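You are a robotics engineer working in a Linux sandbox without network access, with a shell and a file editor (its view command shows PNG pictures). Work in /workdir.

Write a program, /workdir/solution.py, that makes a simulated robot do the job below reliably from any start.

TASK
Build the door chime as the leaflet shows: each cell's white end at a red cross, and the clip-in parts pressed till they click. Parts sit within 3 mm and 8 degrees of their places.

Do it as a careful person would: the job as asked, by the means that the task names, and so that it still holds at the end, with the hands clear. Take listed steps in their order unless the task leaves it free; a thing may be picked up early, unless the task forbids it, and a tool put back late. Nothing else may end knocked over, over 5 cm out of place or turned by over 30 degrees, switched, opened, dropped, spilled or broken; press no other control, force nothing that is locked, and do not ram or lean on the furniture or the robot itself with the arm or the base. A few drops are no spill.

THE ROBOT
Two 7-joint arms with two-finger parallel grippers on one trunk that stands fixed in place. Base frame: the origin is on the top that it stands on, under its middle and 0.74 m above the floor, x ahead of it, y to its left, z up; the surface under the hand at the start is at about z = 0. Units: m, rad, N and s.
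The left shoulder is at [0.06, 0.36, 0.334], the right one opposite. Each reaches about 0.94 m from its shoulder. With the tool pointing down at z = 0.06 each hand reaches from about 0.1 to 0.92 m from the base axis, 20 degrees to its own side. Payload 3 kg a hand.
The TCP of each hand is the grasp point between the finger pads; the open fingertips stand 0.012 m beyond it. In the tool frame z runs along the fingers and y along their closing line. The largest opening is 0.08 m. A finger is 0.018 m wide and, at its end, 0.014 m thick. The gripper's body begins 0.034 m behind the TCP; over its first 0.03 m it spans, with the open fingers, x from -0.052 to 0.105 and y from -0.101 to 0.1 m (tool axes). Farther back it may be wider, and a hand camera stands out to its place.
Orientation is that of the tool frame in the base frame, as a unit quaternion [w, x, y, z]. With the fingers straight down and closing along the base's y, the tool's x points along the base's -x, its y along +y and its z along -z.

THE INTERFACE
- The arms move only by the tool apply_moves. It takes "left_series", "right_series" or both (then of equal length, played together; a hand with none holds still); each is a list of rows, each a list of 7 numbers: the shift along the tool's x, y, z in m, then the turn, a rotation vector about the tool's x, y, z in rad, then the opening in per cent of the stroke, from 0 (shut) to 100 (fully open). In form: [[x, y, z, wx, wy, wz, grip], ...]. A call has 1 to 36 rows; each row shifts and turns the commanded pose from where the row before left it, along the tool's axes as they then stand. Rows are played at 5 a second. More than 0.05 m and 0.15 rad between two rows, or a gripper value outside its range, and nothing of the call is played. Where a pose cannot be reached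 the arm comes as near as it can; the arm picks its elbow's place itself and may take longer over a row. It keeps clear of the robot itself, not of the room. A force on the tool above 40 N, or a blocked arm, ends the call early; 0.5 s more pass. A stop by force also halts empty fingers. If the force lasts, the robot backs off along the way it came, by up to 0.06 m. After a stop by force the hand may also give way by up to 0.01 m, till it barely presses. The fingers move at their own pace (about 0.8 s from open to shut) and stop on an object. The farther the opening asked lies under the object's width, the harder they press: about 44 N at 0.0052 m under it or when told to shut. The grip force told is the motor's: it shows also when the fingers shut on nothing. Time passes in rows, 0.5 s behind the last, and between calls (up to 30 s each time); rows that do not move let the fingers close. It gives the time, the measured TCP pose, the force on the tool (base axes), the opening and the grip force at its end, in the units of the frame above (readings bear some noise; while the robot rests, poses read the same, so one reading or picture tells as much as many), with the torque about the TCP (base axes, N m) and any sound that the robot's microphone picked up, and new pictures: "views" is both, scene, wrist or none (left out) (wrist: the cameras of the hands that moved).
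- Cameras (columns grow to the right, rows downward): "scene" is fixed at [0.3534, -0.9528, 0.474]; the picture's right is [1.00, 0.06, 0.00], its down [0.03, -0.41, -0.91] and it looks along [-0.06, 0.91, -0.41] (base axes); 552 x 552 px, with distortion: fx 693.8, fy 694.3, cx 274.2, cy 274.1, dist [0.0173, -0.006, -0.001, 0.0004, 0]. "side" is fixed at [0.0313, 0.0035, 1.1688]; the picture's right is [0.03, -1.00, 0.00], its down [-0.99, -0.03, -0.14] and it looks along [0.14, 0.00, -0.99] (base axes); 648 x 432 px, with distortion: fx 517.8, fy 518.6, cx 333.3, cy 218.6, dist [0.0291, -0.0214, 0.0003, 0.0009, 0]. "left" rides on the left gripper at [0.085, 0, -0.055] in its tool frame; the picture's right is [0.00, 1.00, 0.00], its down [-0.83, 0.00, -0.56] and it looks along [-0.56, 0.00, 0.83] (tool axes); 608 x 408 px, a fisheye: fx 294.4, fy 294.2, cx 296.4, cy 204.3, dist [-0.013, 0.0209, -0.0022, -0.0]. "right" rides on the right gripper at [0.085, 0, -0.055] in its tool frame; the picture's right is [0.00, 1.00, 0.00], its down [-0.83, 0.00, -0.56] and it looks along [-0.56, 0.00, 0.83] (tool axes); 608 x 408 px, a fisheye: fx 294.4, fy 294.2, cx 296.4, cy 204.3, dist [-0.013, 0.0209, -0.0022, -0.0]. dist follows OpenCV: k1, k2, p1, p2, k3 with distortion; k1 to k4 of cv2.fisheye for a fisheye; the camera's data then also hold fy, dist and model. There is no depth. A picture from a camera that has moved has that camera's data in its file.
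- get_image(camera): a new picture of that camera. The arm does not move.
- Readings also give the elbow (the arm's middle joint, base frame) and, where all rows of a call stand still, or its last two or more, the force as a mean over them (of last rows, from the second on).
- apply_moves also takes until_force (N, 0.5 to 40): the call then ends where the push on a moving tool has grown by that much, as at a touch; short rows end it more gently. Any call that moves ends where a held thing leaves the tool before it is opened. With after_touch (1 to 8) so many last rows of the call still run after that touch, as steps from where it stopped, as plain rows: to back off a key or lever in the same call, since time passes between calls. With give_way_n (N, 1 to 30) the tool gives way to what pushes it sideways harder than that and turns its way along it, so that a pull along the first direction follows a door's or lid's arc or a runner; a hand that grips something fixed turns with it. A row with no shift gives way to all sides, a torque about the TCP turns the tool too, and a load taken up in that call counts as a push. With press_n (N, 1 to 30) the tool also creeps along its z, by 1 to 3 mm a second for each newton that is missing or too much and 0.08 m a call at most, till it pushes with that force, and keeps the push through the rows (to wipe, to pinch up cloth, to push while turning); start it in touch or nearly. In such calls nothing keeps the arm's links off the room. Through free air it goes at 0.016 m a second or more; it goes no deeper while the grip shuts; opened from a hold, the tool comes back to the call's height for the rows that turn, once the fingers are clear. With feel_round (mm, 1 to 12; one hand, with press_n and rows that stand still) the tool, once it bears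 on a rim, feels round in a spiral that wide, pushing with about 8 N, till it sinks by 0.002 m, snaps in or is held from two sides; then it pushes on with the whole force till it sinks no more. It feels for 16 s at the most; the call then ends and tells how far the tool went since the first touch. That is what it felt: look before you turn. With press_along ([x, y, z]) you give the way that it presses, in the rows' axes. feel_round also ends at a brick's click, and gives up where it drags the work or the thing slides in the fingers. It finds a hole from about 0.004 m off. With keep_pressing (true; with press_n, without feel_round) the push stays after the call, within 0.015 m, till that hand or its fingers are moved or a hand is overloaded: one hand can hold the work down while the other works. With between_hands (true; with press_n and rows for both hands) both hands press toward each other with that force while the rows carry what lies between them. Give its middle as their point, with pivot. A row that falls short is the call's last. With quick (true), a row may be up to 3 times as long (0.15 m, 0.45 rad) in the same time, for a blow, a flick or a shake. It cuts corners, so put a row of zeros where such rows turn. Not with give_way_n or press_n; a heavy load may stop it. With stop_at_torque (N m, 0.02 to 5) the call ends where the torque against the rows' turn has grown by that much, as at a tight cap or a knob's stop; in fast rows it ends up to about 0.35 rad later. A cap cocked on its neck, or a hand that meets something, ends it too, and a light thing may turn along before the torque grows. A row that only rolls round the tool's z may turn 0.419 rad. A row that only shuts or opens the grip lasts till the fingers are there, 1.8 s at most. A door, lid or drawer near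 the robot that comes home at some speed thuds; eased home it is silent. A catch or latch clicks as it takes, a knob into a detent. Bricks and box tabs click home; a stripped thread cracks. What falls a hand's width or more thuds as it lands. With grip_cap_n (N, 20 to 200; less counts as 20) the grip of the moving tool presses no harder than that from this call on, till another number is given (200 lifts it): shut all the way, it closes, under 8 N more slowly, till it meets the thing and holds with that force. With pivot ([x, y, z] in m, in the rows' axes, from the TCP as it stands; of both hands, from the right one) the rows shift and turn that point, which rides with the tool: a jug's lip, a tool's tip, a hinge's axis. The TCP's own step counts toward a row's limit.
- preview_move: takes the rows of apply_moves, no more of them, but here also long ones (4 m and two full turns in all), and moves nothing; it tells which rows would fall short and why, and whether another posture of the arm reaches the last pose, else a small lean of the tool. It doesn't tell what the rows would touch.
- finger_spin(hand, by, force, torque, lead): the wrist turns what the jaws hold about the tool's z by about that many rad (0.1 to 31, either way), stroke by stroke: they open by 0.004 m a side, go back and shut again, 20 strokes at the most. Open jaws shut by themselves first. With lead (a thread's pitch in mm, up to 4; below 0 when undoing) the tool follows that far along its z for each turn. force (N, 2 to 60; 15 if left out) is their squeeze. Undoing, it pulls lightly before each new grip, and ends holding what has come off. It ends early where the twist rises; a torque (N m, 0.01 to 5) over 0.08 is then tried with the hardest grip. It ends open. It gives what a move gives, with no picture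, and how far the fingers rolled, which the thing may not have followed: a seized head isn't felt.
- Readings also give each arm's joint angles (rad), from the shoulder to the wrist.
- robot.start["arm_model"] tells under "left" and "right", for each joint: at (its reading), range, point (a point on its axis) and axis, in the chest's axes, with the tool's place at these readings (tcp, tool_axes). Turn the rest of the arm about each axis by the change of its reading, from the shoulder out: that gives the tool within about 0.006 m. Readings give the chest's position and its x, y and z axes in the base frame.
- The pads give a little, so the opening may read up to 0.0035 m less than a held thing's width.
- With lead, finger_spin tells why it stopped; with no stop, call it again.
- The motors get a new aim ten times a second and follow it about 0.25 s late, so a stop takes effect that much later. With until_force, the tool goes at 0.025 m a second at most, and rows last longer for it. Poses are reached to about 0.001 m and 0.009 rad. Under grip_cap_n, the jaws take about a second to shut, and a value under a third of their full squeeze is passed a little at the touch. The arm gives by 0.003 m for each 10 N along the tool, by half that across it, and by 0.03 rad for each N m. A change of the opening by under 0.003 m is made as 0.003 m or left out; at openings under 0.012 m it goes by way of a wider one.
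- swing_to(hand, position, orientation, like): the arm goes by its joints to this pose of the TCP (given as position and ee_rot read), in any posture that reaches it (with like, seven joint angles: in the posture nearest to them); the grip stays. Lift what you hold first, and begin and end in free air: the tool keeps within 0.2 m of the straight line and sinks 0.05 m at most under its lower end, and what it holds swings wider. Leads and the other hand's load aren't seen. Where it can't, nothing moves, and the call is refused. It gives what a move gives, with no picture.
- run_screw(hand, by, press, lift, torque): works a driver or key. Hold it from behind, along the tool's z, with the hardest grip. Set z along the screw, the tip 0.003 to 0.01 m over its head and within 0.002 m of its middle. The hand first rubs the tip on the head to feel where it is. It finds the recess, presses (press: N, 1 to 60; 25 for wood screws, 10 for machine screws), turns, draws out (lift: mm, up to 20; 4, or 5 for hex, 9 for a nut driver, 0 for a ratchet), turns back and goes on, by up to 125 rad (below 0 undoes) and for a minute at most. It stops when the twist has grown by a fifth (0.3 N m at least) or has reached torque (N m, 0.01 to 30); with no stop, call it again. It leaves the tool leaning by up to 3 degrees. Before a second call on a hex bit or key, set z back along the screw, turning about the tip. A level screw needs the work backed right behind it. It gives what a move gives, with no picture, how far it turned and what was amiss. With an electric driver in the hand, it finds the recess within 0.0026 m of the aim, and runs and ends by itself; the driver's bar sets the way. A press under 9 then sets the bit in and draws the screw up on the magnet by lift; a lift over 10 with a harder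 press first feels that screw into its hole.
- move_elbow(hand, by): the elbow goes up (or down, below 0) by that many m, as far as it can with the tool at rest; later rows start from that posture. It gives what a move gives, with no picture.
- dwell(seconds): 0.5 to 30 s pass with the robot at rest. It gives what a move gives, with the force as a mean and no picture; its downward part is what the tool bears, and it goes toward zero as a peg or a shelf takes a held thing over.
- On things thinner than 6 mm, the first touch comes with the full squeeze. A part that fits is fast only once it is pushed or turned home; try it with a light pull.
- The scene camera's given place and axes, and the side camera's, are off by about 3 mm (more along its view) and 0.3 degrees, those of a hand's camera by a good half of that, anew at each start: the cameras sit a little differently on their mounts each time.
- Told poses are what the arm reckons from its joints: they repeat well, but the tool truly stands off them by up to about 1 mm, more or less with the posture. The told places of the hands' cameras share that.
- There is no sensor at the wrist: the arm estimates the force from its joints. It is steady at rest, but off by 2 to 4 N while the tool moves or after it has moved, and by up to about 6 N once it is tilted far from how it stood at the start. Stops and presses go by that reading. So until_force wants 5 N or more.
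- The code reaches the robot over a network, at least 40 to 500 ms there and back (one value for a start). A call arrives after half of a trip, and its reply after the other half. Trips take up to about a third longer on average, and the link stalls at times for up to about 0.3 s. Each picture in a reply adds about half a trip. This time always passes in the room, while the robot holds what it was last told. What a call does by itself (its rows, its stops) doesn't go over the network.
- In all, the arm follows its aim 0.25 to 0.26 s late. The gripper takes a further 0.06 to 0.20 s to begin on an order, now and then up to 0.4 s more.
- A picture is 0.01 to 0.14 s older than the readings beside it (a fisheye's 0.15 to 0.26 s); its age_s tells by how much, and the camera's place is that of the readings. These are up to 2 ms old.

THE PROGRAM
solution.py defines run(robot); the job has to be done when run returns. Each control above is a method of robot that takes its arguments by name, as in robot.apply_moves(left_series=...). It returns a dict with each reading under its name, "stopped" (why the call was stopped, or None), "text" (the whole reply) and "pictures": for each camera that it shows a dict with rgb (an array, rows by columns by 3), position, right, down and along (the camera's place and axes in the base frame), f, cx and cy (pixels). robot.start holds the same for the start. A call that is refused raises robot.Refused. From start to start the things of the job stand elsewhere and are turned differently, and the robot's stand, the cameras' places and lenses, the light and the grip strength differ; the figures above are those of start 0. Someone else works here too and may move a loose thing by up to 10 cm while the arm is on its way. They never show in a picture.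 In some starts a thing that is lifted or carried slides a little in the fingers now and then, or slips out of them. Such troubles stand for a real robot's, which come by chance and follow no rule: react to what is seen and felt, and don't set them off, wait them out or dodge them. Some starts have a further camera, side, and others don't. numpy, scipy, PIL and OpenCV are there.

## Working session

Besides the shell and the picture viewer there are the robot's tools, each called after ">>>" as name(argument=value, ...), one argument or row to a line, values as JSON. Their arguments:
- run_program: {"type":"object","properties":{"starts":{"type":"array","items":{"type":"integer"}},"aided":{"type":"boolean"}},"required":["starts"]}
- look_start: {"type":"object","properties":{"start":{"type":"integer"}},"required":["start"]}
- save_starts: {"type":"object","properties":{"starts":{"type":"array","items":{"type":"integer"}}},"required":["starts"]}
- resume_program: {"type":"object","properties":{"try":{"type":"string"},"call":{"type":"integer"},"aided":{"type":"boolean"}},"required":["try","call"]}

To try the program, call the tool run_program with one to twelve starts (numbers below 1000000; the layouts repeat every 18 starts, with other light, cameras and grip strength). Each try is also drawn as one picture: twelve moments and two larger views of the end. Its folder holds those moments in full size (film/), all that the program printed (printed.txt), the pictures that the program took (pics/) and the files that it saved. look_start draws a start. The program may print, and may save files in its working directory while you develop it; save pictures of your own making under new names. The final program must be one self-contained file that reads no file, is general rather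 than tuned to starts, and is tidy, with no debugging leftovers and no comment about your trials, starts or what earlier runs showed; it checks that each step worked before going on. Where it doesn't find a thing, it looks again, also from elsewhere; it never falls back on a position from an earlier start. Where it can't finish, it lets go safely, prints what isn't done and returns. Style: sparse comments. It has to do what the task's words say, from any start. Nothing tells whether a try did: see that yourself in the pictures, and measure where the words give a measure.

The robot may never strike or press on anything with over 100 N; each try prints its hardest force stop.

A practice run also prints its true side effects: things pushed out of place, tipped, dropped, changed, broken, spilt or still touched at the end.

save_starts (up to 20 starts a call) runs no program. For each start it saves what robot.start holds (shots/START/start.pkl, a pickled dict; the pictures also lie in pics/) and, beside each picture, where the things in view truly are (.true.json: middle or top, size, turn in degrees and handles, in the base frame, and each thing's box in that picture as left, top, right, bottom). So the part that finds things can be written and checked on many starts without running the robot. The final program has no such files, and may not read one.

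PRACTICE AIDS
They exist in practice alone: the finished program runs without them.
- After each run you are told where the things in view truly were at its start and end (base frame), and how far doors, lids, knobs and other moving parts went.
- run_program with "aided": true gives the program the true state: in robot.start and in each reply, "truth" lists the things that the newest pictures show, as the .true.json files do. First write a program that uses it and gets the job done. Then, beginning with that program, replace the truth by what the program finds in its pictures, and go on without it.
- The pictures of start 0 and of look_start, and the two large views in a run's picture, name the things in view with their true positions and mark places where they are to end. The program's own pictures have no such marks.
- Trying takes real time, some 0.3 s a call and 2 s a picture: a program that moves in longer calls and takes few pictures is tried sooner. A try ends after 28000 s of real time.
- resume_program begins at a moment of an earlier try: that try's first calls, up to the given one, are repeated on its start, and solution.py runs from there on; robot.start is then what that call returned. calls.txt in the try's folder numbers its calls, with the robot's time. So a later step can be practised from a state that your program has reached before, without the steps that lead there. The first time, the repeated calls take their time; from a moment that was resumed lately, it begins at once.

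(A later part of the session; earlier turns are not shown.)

View /workdir/v/a.png

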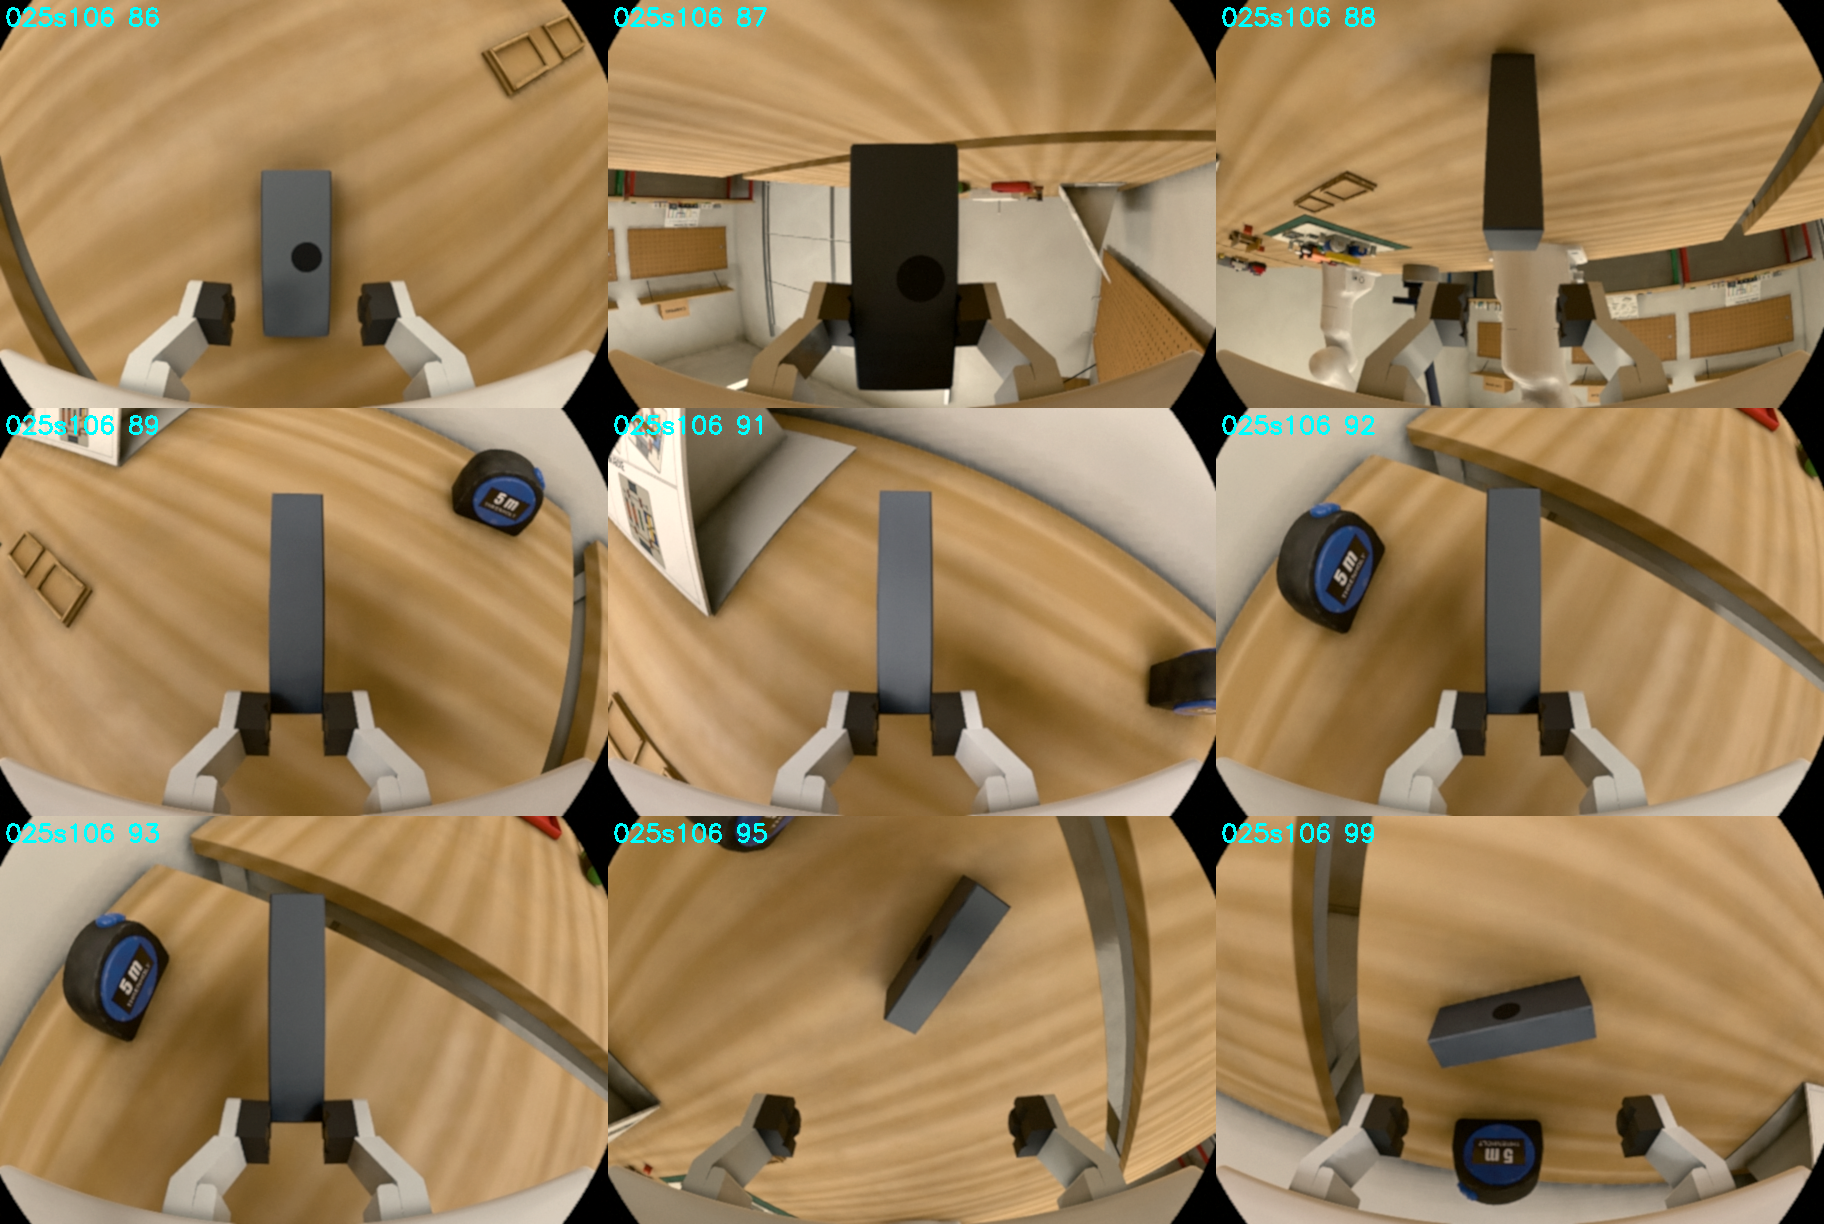

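```bash
cd /workdir; cat pt.py; cat src/f_move.py | sed -n 1,175p
```

```text
"""planner-only test: python pt.py layouts|random N"""
from dev import *
import fake,sys,time,types
from truth import things
st=pickle.load(open('shots/0/start.pkl','rb'))
def bench(s,rng=None):
    plate,leaflet,parts=fake.world(S,s)
    b=Bench(types.SimpleNamespace(start=st)); b.plate,b.leaflet,b.loose=plate,leaflet,parts
    for a in b.arms: a.angles=a.parking; a.pose=a.chain.links(a.parking)[7]
    b.holders=[holder_boxes(p) for p in parts if p.kind in(CELL,*BARS)]; b.clutter=[]
    if rng is not None:
        movable=[p for p in parts if p.kind not in(CELL,*BARS)]
        for p in movable:
            if rng.random()<.45:
                for _ in range(100):
                    a,d=rng.uniform(-1.35,1.35),rng.uniform(.118,.2); c=np.array([.06+d*np.cos(a),rng.choice([.36,-.36])+d*np.sin(a),0])
                    q=p.kind.resting(p.kind.rests[0],rng.uniform(0,7),c)
                    others=sum([bulk_box(o.kind.shape,o.pose) for o in parts if o is not p]+b.holders,bulk_box(PLATE,plate))
                    if bulk_box(p.kind.shape,q).gaps(others).min()>.035 and bulk_box(p.kind.shape,q).gaps(TRUNK).min()>.02: p.pose=q; break
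    for p in parts: p.checked=True
    ch=table_chart(); pts=ch.points[::10,::10].reshape(-1,3); ok=(b.clearances(pts,parts)>.05)&(np.linalg.norm(pts-plate[:3,3],axis=1)<.62)&(pts[:,0]>.1)&(np.abs(pts[:,1]-plate[1,3])<.66)
    b.free=pts[ok]; b.allows=lambda arm,tool: hand_boxes(.03).carried(np.array([tool,shifted(tool,.05*EZ)])).gaps(TRUNK).min()>.02; return b
def play(b):
    out=[]; t=time.process_time()
    for kind,place in STEPS:
        c=[p for p in b.loose if p.kind is kind]
        if not c: continue
        part=min(c,key=lambda p:min(a.strain(p.centre) for a in b.arms)); n=0; c0=part.centre
        while True:
            pl=Planner(b,part,easy=True); m=pl.toward(place); n+=1
            if not m: pl=Planner(b,part); m=pl.toward(place); out.append('*')
            if not m: d=min(np.linalg.norm(c0[:2]-(0.06,y)) for y in(.36,-.36)); out.append('FAIL:%s@%s d%.0f move %d seatings %d'%(kind.name,(c0[:2]*1e3).round(),d*1e3,n,len(pl.last_moves))); b.loose.remove(part); b.seated.append((kind,place)); break
            part.pose=m.pose
            if m.seat is not None: b.loose.remove(part); b.seated.append((kind,m.seat)); out.append(str(n)); break
    return ' '.join(out)+'  cpu %.0f'%(time.process_time()-t)
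if __name__=='__main__':
    for s in eval(sys.argv[2]): print(s,play(bench(s%18,np.random.default_rng(s) if sys.argv[1]=='r' else None)),flush=True)


# ---------------------------------------------------------------- moving an arm

BERTH = 0.028
HOME = np.array([0, -0.45, 0, -2.35, 0, 1.9, 0])
# The right arm's postures when it is out of the way, and when it holds a bar out to the other arm.
PARKING, OFFERING = (-0.9, -0.45, 0, -2.2, 0, 1.75, 0), (0.71, -0.28, 0.08, -2.65, 1.48, 2.55, -0.44)


class Trouble(Exception):
    """A step did not go as planned."""


def line(start, end, step=0.015, turn=0.07, extra_roll=0.0, bulge=(0, 0, 0), ease=False):
    """Poses from start (left out) to end; the roll about the tool's z may go the long way round."""
    *_, z, w = Rotation.from_matrix(start[:3, :3].T @ end[:3, :3]).as_quat(canonical=True)
    roll = 2 * np.arctan2(z, w) + extra_roll
    lean = Rotation.from_matrix(start[:3, :3].T @ end[:3, :3] @ rot(-roll * EZ)).as_rotvec()
    shift = end[:3, 3] - start[:3, 3]
    length = max((np.linalg.norm(shift) + 4 * np.linalg.norm(bulge)) / step, np.hypot(np.linalg.norm(lean), roll) / turn)
    count = int(length * (1.6 if ease else 1)) + 1
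    shares = np.arange(1, count + 1) / count
    if ease:
        shares = (1 - np.cos(np.pi * shares)) / 2
    poses = np.tile(np.eye(4), (count, 1, 1))
    poses[:, :3, :3] = start[:3, :3] @ rot(np.outer(shares, lean)) @ rot(np.outer(shares, roll * EZ))
    poses[:, :3, 3] = start[:3, 3] + np.outer(shares, shift) + np.outer(4 * shares * (1 - shares), bulge)
    return poses


def trace(room, starts, poses, hand, jump=0.3):
    """Follows the poses from each posture, as the robot's controller does; tells how many poses each one gets through."""
    chain, angles, path = room.chain, starts, []
    for pose in poses:
        angles = chain.follow(angles, pose)
        path.append(angles)
    path = np.stack(path, 1)
    slack = np.minimum(room.slack, chain.slack(starts) - 0.01)[:, None]
    least = np.minimum(0, room.arm_gaps(starts, hand) - MM)[:, None].repeat(len(poses), 1)
    fine = (chain.slack(path) > slack) & (np.abs(np.diff(path, axis=1, prepend=starts[:, None])).max(2) < jump)
    fine = np.logical_and.accumulate(fine, 1)
    if fine.any():
        fine[fine] = np.all(room.arm_gaps(path[fine], hand) > least[fine], 1)
    return path, np.logical_and.accumulate(fine, 1).sum(1)


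def way_clear(room, start, way, length, boxes):
    """Poses along that way, as far as the boxes touch nothing and end no more hemmed in than they began."""
    poses = line(start, shifted(start, length * way))
    first, *gaps = room.tool_gaps(np.concatenate([start[None], poses]), boxes)
    gaps = np.array(gaps[:np.argmin(np.r_[gaps, -1] > min(0, first - MM))])
    return poses[:np.max(np.flatnonzero(gaps > min(0.025, first - MM)), initial=-1) + 1]


def way_into_open(chain, pose, elbow):
    """The direction and the length of a move after which the arm can swing."""
    if way_out(pose)[2] == 1 and elbow < FOLDED + 0.04:
        return unit(chain.outward(pose[:3, 3]) + EZ), 0.13
    return way_out(pose), 0.09


def entries(room, goal, rise, hand, near=HOME, easy=False, every=3):
    """Postures in the open from which the arm can go to the rise above the goal, and straight down to it.

    easy: only such as are neither twisted nor close to the robot itself, and only if there are several."""
    chain = room.chain
    angles = chain.postures(goal)
    usual = np.abs(angles[:, 4]) < 1.8
    if angles[usual, 3].min(initial=0) < chain.low[3] + 0.05:  # Among these postures the arm would drift to its elbow's stop.
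        angles = angles[~usual]
    angles = angles[(chain.slack(angles) > room.slack + 0.04) & ~(easy & (twist(angles) > 0))]
    if not len(angles) or (easy and hand.carried(goal[None]).gaps(TRUNK).min() < BERTH + 5 * MM):
        return []
    hover = shifted(goal, rise * EZ)
    upward = line(goal, hover)
    if room.tool_gaps(upward, hand).min() <= 0:
        return []
    poses = np.concatenate([upward, way_clear(room, hover, *way_into_open(chain, hover, angles[:, 3].min()), hand)])
    gaps = room.arm_gaps(angles, hand)
    costs = (np.abs(angles - near) + np.abs(angles - HOME) * [1, 0, 2, 0, 1, 0, 0.3]).sum(1)
    costs -= 8 * np.minimum(chain.slack(angles), 0.3) + 80 * np.minimum(gaps, (0.04, 0.06)).sum(1)
    roomy = np.all(gaps > (6 * MM, BERTH), 1) & (twist(angles) <= 0)
    for chosen in [roomy, ~roomy & (gaps.min(1) > 0)][:2 - easy]:
        starts = angles[chosen][np.argsort(costs[chosen])[::every]]
        if len(starts):
            paths, counts = trace(room, starts, poses, hand, 0.15)
            enough = max(len(upward), counts.max() - 2)
            ends = [path[count - 1] for path, count in zip(paths, counts) if count >= enough]
            ends = [end for end in ends if end[3] > FOLDED and not (easy and twist(end) > 0)]
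            if len(ends) > easy:
                return ends
    return []


def joint_route(room, start, goals, hand, load, random, direct=True):
    """Postures to swing through, found by growing trees from both ends."""
    chain, goals = room.chain, goals[::len(goals) // 6 + 1]
    ends = np.array([start, goals[0]])
    gaps = np.r_[room.tool_gaps(chain.links(ends)[:, 7], load).min(), room.arm_gaps(ends, hand).min(0)]
    margin, *least = np.min([(0.03, 0.01, BERTH + 0.01), 0.8 * gaps, gaps - 2 * MM], 0)
    ceiling = max(chain.links(ends)[:, 7, 2, 3].max() + 0.05, 0.65)

    def free(first, second):
        path = np.linspace(first, second, int(np.abs(second - first).max() / 0.05) + 2)
        tools = chain.links(path)[:, 7]
        return tools[:, 2, 3].max() < ceiling and np.all(room.arm_gaps(path, hand) > least) and room.tool_gaps(tools, load).min() > margin

    for goal in goals[:3 * direct]:
        if free(start, goal):
            return [goal]
    trees = [[[start]], [[goal] for goal in goals]]
    for attempt in range(1000):
        side = attempt % 2
        branch = trees[side][int(random.random() ** 2 * len(trees[side]))]
        aim = np.where(random.random(7) < 0.5, HOME, trees[1 - side][0][0]) + random.normal(0, 0.4, 7)
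        share = random.uniform(0, 0.7, 7) * (1 if attempt < 60 else random.uniform(0.1, 1))
        via = np.clip(branch[-1] + share * (aim - branch[-1]), chain.low + 0.1, chain.high - 0.1)
        via[3] = max(via[3], FOLDED)
        if not free(branch[-1], via):
            continue
        trees[side].append(branch + [via])
        for other in sorted(trees[1 - side], key=lambda other: np.abs(other[-1] - via).max())[:2]:
            if free(via, other[-1]):
                route = branch + [via] + other[::-1]
                return (route[::-1] if side else route)[1:]
    return None


class Arm:
    """One arm: its readings, its camera, and moves that keep clear of a room."""

    def __init__(self, robot, side):
        self.robot, self.side = robot, side
        self.chain = Chain(side, robot.start["arm_model"][side])
        self.mount = CAMERA
        self.parking, self.offering = np.array([PARKING, OFFERING]) * np.resize((self.chain.signs[0], 1), 7)
        self.opening, self.held, self.clicked = 0.08, None, False
        self.random = np.random.default_rng(0)
        self.take(robot.start)

    def take(self, reply):
        def reading(name):
            return np.array(reply[f"{self.side}_{name}"], float)
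        self.pose = frame(reading("position"), Rotation.from_quat(np.roll(reading("ee_rot"), -1)).as_matrix())
        self.angles, self.width = self.chain.angles(reading("joint angles")), float(reading("width"))
        heard = str(reply.get("heard"))
        self.clicked = (self.clicked or "snap" in heard or "click" in heard) and "pop" not in heard
        return reply

    def parked(self):
        return gap(self.pose, self.chain.links(self.parking)[7])[0] < 0.03

    def strain(self, places):
        return np.abs(np.linalg.norm(places[..., :2] - self.chain.base[:2, 3], axis=-1) - 0.43)

    def boxes(self):
        """The hand, and the hand with what it holds."""
        hand = hand_boxes(max(self.width, self.opening))
        return hand, hand + Boxes.around(self.held.kind.shape.bounds, self.held.in_hand) if self.held else hand

    def series(self, poses):
        """The rows that take the tool through the poses."""
        grip = float(np.clip(self.opening / 0.08, 0, 1)) * 100
        steps = [step_between(np.eye(4), inverse(last) @ pose) for last, pose in zip([self.pose, *poses], poses)]
        return [[*step.round(6).tolist(), grip] for step in steps]

    def play(self, poses, look=False, **options):
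        """Takes the tool through the poses, and stops where the robot stops it; look: with a picture at the end."""
        rows = self.series(list(poses) + look * [poses[-1]])
        for first in range(0, len(rows), 36):
            views = "wrist" if look and first + 36 >= len(rows) else "none"
            try:
                reply = self.take(self.robot.apply_moves(**{f"{self.side}_series": rows[first:first + 36]}, views=views, **options))
            except self.robot.Refused as refusal:
```

```bash
cd /workdir; export OMP_NUM_THREADS=1; sed -n 175,300p src/f_move.py; cat > rp.py <<'EOF'
"""rebuild the bench of a real run at view n"""
from dev import *
import types,sys,time
st=pickle.load(open('shots/0/start.pkl','rb'))
def rebuild(d,n):
    b=Builder(types.SimpleNamespace(start=st))
    views=[loadv(f'{d}/v{i:03d}.pkl') for i in range(8)]
    v14=loadv(f'{d}/v014.pkl'); b.plate,b.leaflet=v14.d['plate'],v14.d['leaflet']
    for a in b.arms: a.angles=a.parking; a.pose=a.chain.links(a.parking)[7]
    b.chart_table(views)
    v=loadv(f'{d}/v{n:03d}.pkl'); b.plate=v.d['plate']
    b.loose=[Part(KINDS[k],p) for k,p in v.d['loose']]; b.seated=[(KINDS[k],s) for k,s in v.d['seated']]
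    b.allows=lambda arm,tool: hand_boxes(.03).carried(np.array([tool,shifted(tool,.05*EZ)])).gaps(TRUNK).min()>.02
    return b
if __name__=='__main__':
    b=rebuild(sys.argv[1],int(sys.argv[2]))
    for p in b.loose: print(p.kind.name,(p.centre*1e3).round(),up_axis(p.pose),np.arctan2(p.pose[1,0],p.pose[0,0])/DEG)
    for c in b.clutter: print('clutter',c.centres*1e3,c.halves*1e3)
    kind,place=b.steps_left()[0]; part=[p for p in b.loose if p.kind is kind][0]; part.checked=True
    for easy in (True,False):
        t=time.process_time(); pl=Planner(b,part,easy=easy); m=pl.toward(place)
        print('spots',[(s[:2]*1e3).round().tolist() for s in pl.spots])
        print(easy,m and (m.arm.side,m.pose[:3,3]*1e3,m.seat is not None),'seatings',[(x.arm.side,x.grip.across) for x in pl.last_moves],len(pl.reached),sum(pl.reached.values()),time.process_time()-t)
EOF
python rp.py runs/025_start106 100
```

```text
            except self.robot.Refused as refusal:
                raise Trouble(f"the {self.side} arm cannot make that move: {refusal}") from None
            if reply["stopped"]:
                break
        return reply

    def glide(self, poses, look=False, **options):
        reply = self.play(poses, look, **options)
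        if reply["stopped"]:
            raise Trouble(f"the {self.side} arm stopped: {reply['stopped']}")
        return self.view(reply) if look else None

    def view(self, reply):
        return View(reply["pictures"][self.side], self.pose, self.width, self.mount)

    def rise(self, height, opening=None, look=False):
        """Goes straight up, after the fingers have gone to that opening."""
        poses = list(line(self.pose, shifted(self.pose, height * EZ), 0.03, ease=True))
        if opening is not None:
            self.opening, poses = opening, [self.pose] + poses
        return self.glide(poses, look)

    def leave(self, opening):
        """Opens the fingers and draws them back along themselves."""
        self.opening = opening
        self.glide([self.pose, *line(self.pose, self.pose @ frame(-0.09 * EZ), 0.03, ease=True)])

    def draw_back(self):
        """Goes up and then toward the shoulder, away from whatever stands at the back of the table."""
        high = shifted(self.pose, max(0.36 - self.pose[2, 3], 0) * EZ)
        inward = (self.chain.base[:3, 3] - high[:3, 3]) * [1, 1, 0]
        back = shifted(high, inward * np.clip((0.46 - high[0, 3]) / inward[0], 0, 1))
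        self.glide([*line(self.pose, high, 0.03), *line(high, back, 0.04)])

    def swing(self, angles, stride=0.9):
        for posture in np.linspace(self.angles, angles, int(np.abs(angles - self.angles).max() / stride) + 2)[1:]:
            tool = self.chain.links(posture)[7]
            try:
                reply = self.take(self.robot.swing_to(
                    hand=self.side, position=tool[:3, 3].tolist(), like=self.chain.readings(posture),
                    orientation=np.roll(Rotation.from_matrix(tool[:3, :3]).as_quat(), 1).tolist()))
            except self.robot.Refused as refusal:
                note('   refused', self.side, self.angles.round(2).tolist(), posture.round(2).tolist(), refusal)
                return stride > 0.3 and self.swing(angles, stride / 2)
            if reply["stopped"]:
                raise Trouble(f"the {self.side} arm stopped: {reply['stopped']}")
        return True

    def preview(self, poses):
        """What the robot itself says about going through the poses."""
        try:
            return self.robot.preview_move(**{f"{self.side}_series": self.series(poses)})["text"]
        except self.robot.Refused as refusal:
            return str(refusal)

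    def straight_way(self, room, hover, goal):
        """Poses that lead to the hover without a change of posture, and leave the way down to the goal open."""
        hand, load = self.boxes()
        margin = min(0.015, 0.8 * room.tool_gaps(np.array([self.pose, hover]), load).min())
        outward = self.chain.outward((self.pose[:3, 3] + hover[:3, 3]) / 2)
        for step, up, out in ((0.045, 0, 0), (0.02, 0, 0), (0.045, 0.04, 0), (0.045, 0.1, 0.04), (0.045, 0.05, 0.12)):
            for extra_roll in (0, 2 * np.pi, -2 * np.pi):
                poses = line(self.pose, hover, step, 3.1 * step, extra_roll, up * EZ + out * outward, ease=True)
                if len(poses) > 68 or room.tool_gaps(poses, load).min() <= margin:
                    continue
                whole = np.concatenate([poses, line(hover, goal)])
                (path,), (count,) = trace(room, self.angles[None], whole, hand)
                if count < len(whole) or (twist(path).max() > 0.2 and gap(self.pose, hover)[0] > 0.11):
                    continue
                poses = poses if self.held and len(poses) < 36 else poses[::-2][::-1]
                near_base = min(way_out(pose)[2] for pose in whole) < 1 or room.arm_gaps(path, hand)[:, 1].min() < BERTH
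                if not near_base or "fall short" not in self.preview([*poses, goal]):
                    return poses
                note('   preview', self.preview([*poses, goal]))
        return None

    def back_off(self, room, way, length):
        """Goes that way as far as there is room, up to the length."""
        hand, load = self.boxes()
        poses = way_clear(room, self.pose, way, length, load)
        count = trace(room, self.angles[None], poses, hand)[1][0] if len(poses) > 1 else 0
        if count > 1:
            self.glide(line(self.pose, poses[count - 1], 0.03, ease=True))

    def swing_clear(self, room, goals):
        """Gets the tool into the open and swings to one of the postures; where the robot refuses that, by another route."""
        for level in (0.19, 0.3, 0.4, 0.4) if goals else ():
            way, length = way_into_open(self.chain, self.pose, self.angles[3])
            if way[2] < 1:
                self.back_off(room, way, length)
            self.back_off(room, EZ, np.clip(level - self.pose[2, 3], 0, 0.15))
            route = joint_route(room, self.angles, goals, *self.boxes(), self.random, direct=level < 0.4)
            if route and all(self.swing(posture) for posture in route):
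                return
        raise Trouble(f"no way for the {self.side} arm")

    def travel(self, room, goal, rise=0.0):
        """Goes to a pose the rise above the goal, in a posture from which the goal can be reached; gives the view there."""
        hover = shifted(goal, rise * EZ)
        for attempt in range(4):
            way = None if attempt else self.straight_way(room, hover, goal)
            if way is None:
                postures = entries(room, goal, rise, self.boxes()[0], self.angles, every=1)
                self.swing_clear(room, postures[attempt * len(postures) // 4:])
                way = self.straight_way(room, hover, goal)
            if way is not None:
                view = self.glide(way, look=True, quick=True)
                if np.dot(gap(self.pose, hover), (1, 0.2)) < 0.012:
                    return view
        raise Trouble(f"no way for the {self.side} arm")

    def lower(self, goal, force=7.0, slowly=0.0):
        """Goes over the goal and down to it, the last stretch slowly, unless it meets something."""
        height = self.pose[2, 3] - goal[2, 3]
        over, low = (shifted(goal, min(rest, height) * EZ) for rest in (max(height - 0.01, slowly), slowly))
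        stretches = [(self.pose, over, 0.005), (over, low, 0.005), (low, goal, 0.0017)]
        poses = [pose for start, end, step in stretches if max(gap(start, end)) > 1e-5 for pose in line(start, end, step, 0.03)]
        reply = self.play(poses or [goal], until_force=force)
        if self.held and "left the tool" in str(reply["stopped"]):
            raise Trouble(f"the {self.held.kind.name} has slipped out of the fingers")
short tone bar [450. 254.  19.] [0. 0. 1.] 89.99999999999999
long tone bar [400. 254.  19.] [0. 0. 1.] 89.99999999999999
bar mount [161. 200.   8.] [1. 0. 0.] -160.05818033413888
bar mount [447.  71.   8.] [1. 0. 0.] -19.81524630839184
bar mount [354. 357.   8.] [1. 0. 0.] -65.45629320048678
bar mount [144. 249.   8.] [1. 0. 0.] 19.723993812851013
short resonator [185. 144.  10.] [0. 1. 0.] 9.279297931334241
short resonator [ 542. -623.   17.] [0. 0. 1.] 119.72102900263778
long resonator [ 548. -632.   17.] [0. 0. 1.] 119.65267577692278
clutter [[ 264. -756.   42.]] [[236.  28.  42.]]
clutter [[135.  701.   55.5]] [[ 37.  107.   55.5]]
clutter [[260. 687.  24.]] [[16. 21. 24.]]
clutter [[303.  687.   31.5]] [[21.  21.  31.5]]
clutter [[344. 686.  21.]] [[18. 14. 21.]]
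clutter [[400.   678.    17.38]] [[12.22 11.59 17.38]]
clutter [[442.2  685.4   30.82]] [[22.34 20.55 30.82]]
clutter [[472. 683.  18.]] [[13. 12. 18.]]
clutter [[ 572.13 -758.5    38.24]] [[76.19 25.49 38.24]]
clutter [[576.62 689.11  39.71]] [[26.47 75.71 39.71]]
clutter [[ 695.39 -631.05   61.21]] [[40.81 49.79 61.21]]
spots [[390.0, -600.0], [470.0, -500.0], [570.0, -420.0], [270.0, -580.0], [590.0, -540.0], [470.0, -140.0], [470.0, -20.0], [290.0, 200.0]]
True None seatings [('right', array([0., 1., 0.])), ('right', array([0., 1., 0.])), ('left', array([0., 1., 0.])), ('left', array([0., 1., 0.])), ('right', array([-0., -1., -0.])), ('right', array([-0., -1., -0.])), ('left', array([-0., -1., -0.])), ('left', array([-0., -1., -0.]))] 4 4 21.923250847
spots [[390.0, -600.0], [470.0, -500.0], [570.0, -420.0], [270.0, -580.0], [590.0, -540.0], [470.0, -140.0], [470.0, -20.0], [290.0, 200.0]]
False None seatings [('right', array([0., 1., 0.])), ('right', array([0., 1., 0.])), ('left', array([0., 1., 0.])), ('left', array([0., 1., 0.])), ('right', array([-0., -1., -0.])), ('right', array([-0., -1., -0.])), ('left', array([-0., -1., -0.])), ('left', array([-0., -1., -0.]))] 4 4 0.5608597320000044
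```

```bash
cd /workdir; export OMP_NUM_THREADS=1; python - <<'EOF'
from dev import *
for n in range(93,101):
    v=loadv(f'runs/025_start106/v{n:03d}.pkl')
    print(n,[(k[:5],(apply(p,KINDS[k].centre)*1e3).round().tolist(),up_axis(p).tolist(),round(np.arctan2(p[1,0],p[0,0])/DEG)) for k,p in v.d['loose'] if 'reson' in k and p[1,3]<-0.3])
ims=[]
for n in (94,95,96,97,98):
    v=loadv(f'runs/025_start106/v{n:03d}.pkl'); w=loadv(f'runs/025_start106/v{n+1:03d}.pkl')
    L=[(KINDS[k].shape,p) for k,p in w.d['loose'] if 'reson' in k and p[1,3]<-0.3]
    c=v.project(np.array([.548,-.632,.017]))
    its=[]
    for s,p in L:
        o=Outline(v,s,p,[],3.0); o.search(p,2); its.append((o,p))
    ims.append(draw(v,its,2,c,(260,260)))
save('v/a.png',grid(ims,3))
EOF
sed -n 40,124p src/b_models.py
```

```text
93 []
94 [('long ', [529.0, -601.0, 32.0], [0.0, 0.0, 1.0], -60)]
95 [('long ', [529.0, -601.0, 32.0], [0.0, 0.0, 1.0], -60), ('short', [553.0, -642.0, 17.0], [-0.0, -0.0, -1.0], 120)]
96 [('short', [541.0, -623.0, 17.0], [0.0, 0.0, 1.0], 119), ('short', [553.0, -642.0, 17.0], [-0.0, -0.0, -1.0], 120)]
97 [('short', [542.0, -623.0, 17.0], [0.0, 0.0, 1.0], 120), ('short', [553.0, -642.0, 17.0], [-0.0, -0.0, -1.0], 120)]
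98 [('short', [542.0, -623.0, 17.0], [0.0, 0.0, 1.0], 120), ('short', [553.0, -642.0, 17.0], [-0.0, -0.0, -1.0], 120)]
99 [('short', [542.0, -623.0, 17.0], [0.0, 0.0, 1.0], 120), ('long ', [547.0, -632.0, 17.0], [0.0, 0.0, 1.0], 120)]
100 [('short', [542.0, -623.0, 17.0], [0.0, 0.0, 1.0], 120), ('long ', [548.0, -632.0, 17.0], [0.0, 0.0, 1.0], 120)]
        prisms += pocket(u, v, half_u + 0.3, half_v + 0.3)
    for side in (1, -1):
        prisms += pocket(side * 46.9, 50, 8.3, 9.3) + pocket(side * 55.2, -50, 8.3, 9.3) + pocket(83, side * 21, 25.5, 13.3, 9.0, False)
        prisms += [block(about(3, side * u), about(5, v), (0, 18), "white") for u, v in ((89, 50), (104, -50))]
        prisms += [block(about(0.5, 83 + end), about(5, side * 21), (8, 18), "steel", traced=False) for end in (26.4, -26.4)]
        for u, half_u, half_v, paint in ((15, 6.9, 1.8, "red"), (15, 1.8, 6.9, "red"), (-15, 6, 1.8, "black")):
            prisms.append(block(about(half_u, 83 + side * u), about(half_v, side * 21), (0, 0.05), paint, solid=False))
    return Shape(prisms)


def hand_shape(opening):
    """The hand with some margin, as it hides things from its own camera."""
    half = opening / 2 / MM
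    prisms = [block(about(27), about(104), (-110, -32), "unknown")]
    for side in (1, -1):
        prisms.append(block(about(10.5), (side * (half - 1), side * (half + 15)), (-6.5, 14), "unknown"))
        shank = [(side * (half + y), z) for y, z in ((2, -5), (16, 2), (29, -24), (29, -34), (8, -34))]
        prisms.append(Prism(shank, 0, about(12), "unknown"))
    return Shape(prisms)


class Kind:
    """A sort of part. Its origin is the middle of its underside as it sits in the chime.

    body: the half sizes of the box in which the fingers take it; rests: the axes that may point up, the likeliest
    first; seat_grip: the closing axis and the height of the grasp point for putting it in; let_go: how far above
    its seat it is released; foot: a second box by which it can be taken."""

    def __init__(self, name, prisms, paint, body, rests, seat_grip, bevel=0.0, reversible=True, clips=True, let_go=0.0, foot=None):
        self.name, self.shape, self.paint, self.clips = name, Shape(prisms, bevel), PAINTS.index(paint), clips
        self.body = np.array(body) * MM
        self.centre = self.body[2] * EZ
        self.rests, self.seat_axis, self.seat_height = rests, seat_grip[0], seat_grip[1] * MM
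        self.let_go = let_go * MM
        self.top = max(high[2] for low, high in self.shape.bounds if low[1] < 14 * MM and high[1] > -14 * MM)
        self.twins = [np.eye(4)] + reversible * [frame(axes=yawed(np.pi))]
        self.foot = foot and Kind(name, prisms, paint, foot, rests, seat_grip)

    def resting(self, up, yaw, place, floor=0.0):
        """Its pose with that axis up and its centre over the place."""
        along = EX if abs(up[0]) < 0.5 else EY
        axes = yawed(yaw, np.array([along, np.cross(up, along), up]))
        height = floor + self.centre @ up - (self.shape.corners @ up).min()
        return frame(np.r_[place[:2], height] - axes @ self.centre, axes)


def resonator(name, half):
    prisms = [block(about(half), about(10), (0, 34), "grey"), rod(1, (22, 0), 7.5, about(10.05), "black", solid=False)]
    return Kind(name, prisms, "grey", (half, 10, 17), (EY, EZ, EX, -EZ), (1, 26), 0.85)


def tone_bar(name, half, paint):
    return Kind(name, [block(about(half), about(1.5), (0, 26), paint)], paint, (half, 1.5, 13), (EY,), (1, 30), clips=False, let_go=6)


COIL = Kind("coil", [block(about(12), about(30), (0, 6.6), "black"), rod(1, (20, 0), 11.4, about(22), "copper"),
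                     block(about(11.8), (22, 26), (6.6, 32.5), "black"), block(about(11.8), (-26, -22), (6.6, 32.5), "black"),
                     rod(1, (20, 0), 2.3, about(42), "steel", 8, traced=False)],
            "copper", (12, 26, 16.25), (EX, EZ, -EZ), (0, 24), foot=(12, 30, 3.3))
TERMINAL = Kind("terminal block", [block(about(7), about(24), (0, 20), "green")]
                + [rod(2, (0, y), 3.7, (20, 22), "steel", 10, traced=False) for y in (-15, 0, 15)],
                "green", (7, 24, 11), (EX, EZ, -EZ, EY), (0, 20.5), 0.5)
CELL = Kind("cell", [rod(0, (0, 13), 13, (-24.6, 11.5), "blue", 24), rod(0, (0, 13), 13, (11.5, 24.3), "white", 24)],
            "blue", (25, 13, 13), (EZ, EX, -EX), (0, 32), 0.5, reversible=False, clips=False)
STRAP = Kind("strap", [block(about(9), (side * 2.8, side * 32), (0, 12), "yellow") for side in (1, -1)]
             + [block((side * 4.3, side * 9), about(2.8), (0, 12), "yellow") for side in (1, -1)],
             "yellow", (9, 32, 6), (EZ, EX, EY), (0, 14.5), 0.4)
MOUNT = Kind("bar mount", [block(about(8), about(9), (0, 11), "red")]
             + [Prism([(side * y, z) for y, z in ((1.75, 11), (9, 11), (9, 23), (3.75, 23), (1.75, 21))], 0, about(8), "red")
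                for side in (1, -1)],
             "red", (8, 9, 11.5), (EX, EZ, EY, -EZ), (0, 21))
SHORT_RESONATOR, LONG_RESONATOR = resonator("short resonator", 31), resonator("long resonator", 42)
SHORT_BAR, LONG_BAR = tone_bar("short tone bar", 85, "steel"), tone_bar("long tone bar", 100, "brass")
BARS = (SHORT_BAR, LONG_BAR)
PLATE = plate_shape()
LEAFLET = Shape([Prism([(0, 0), (193, 0), (145, 265)], 0, about(210), "unknown")])

# The leaflet's steps in order: the part, its place on the plate and its turn there.
STEPS = [(kind, frame(np.array(place) * MM, yawed(turn))) for kind, place, turn in [
    (COIL, (-79, 0, 0), 0), (COIL, (-27, 0, 0), 0), (TERMINAL, (19, 0, 0), 0),
    (CELL, (83, 21, 0), 0), (CELL, (83, -21, 0), np.pi), (STRAP, (83, 0, 27), 0),
    (LONG_RESONATOR, (0, -77, 0), 0), (SHORT_RESONATOR, (0, 77, 0), 0),
    (MOUNT, (55.2, -50, 0), 0), (MOUNT, (-55.2, -50, 0), 0), (MOUNT, (46.9, 50, 0), 0), (MOUNT, (-46.9, 50, 0), 0),
    (LONG_BAR, (0, -50, 11), 0), (SHORT_BAR, (0, 50, 11), 0)]]
KIT = collections.Counter(kind for kind, _ in STEPS)
```

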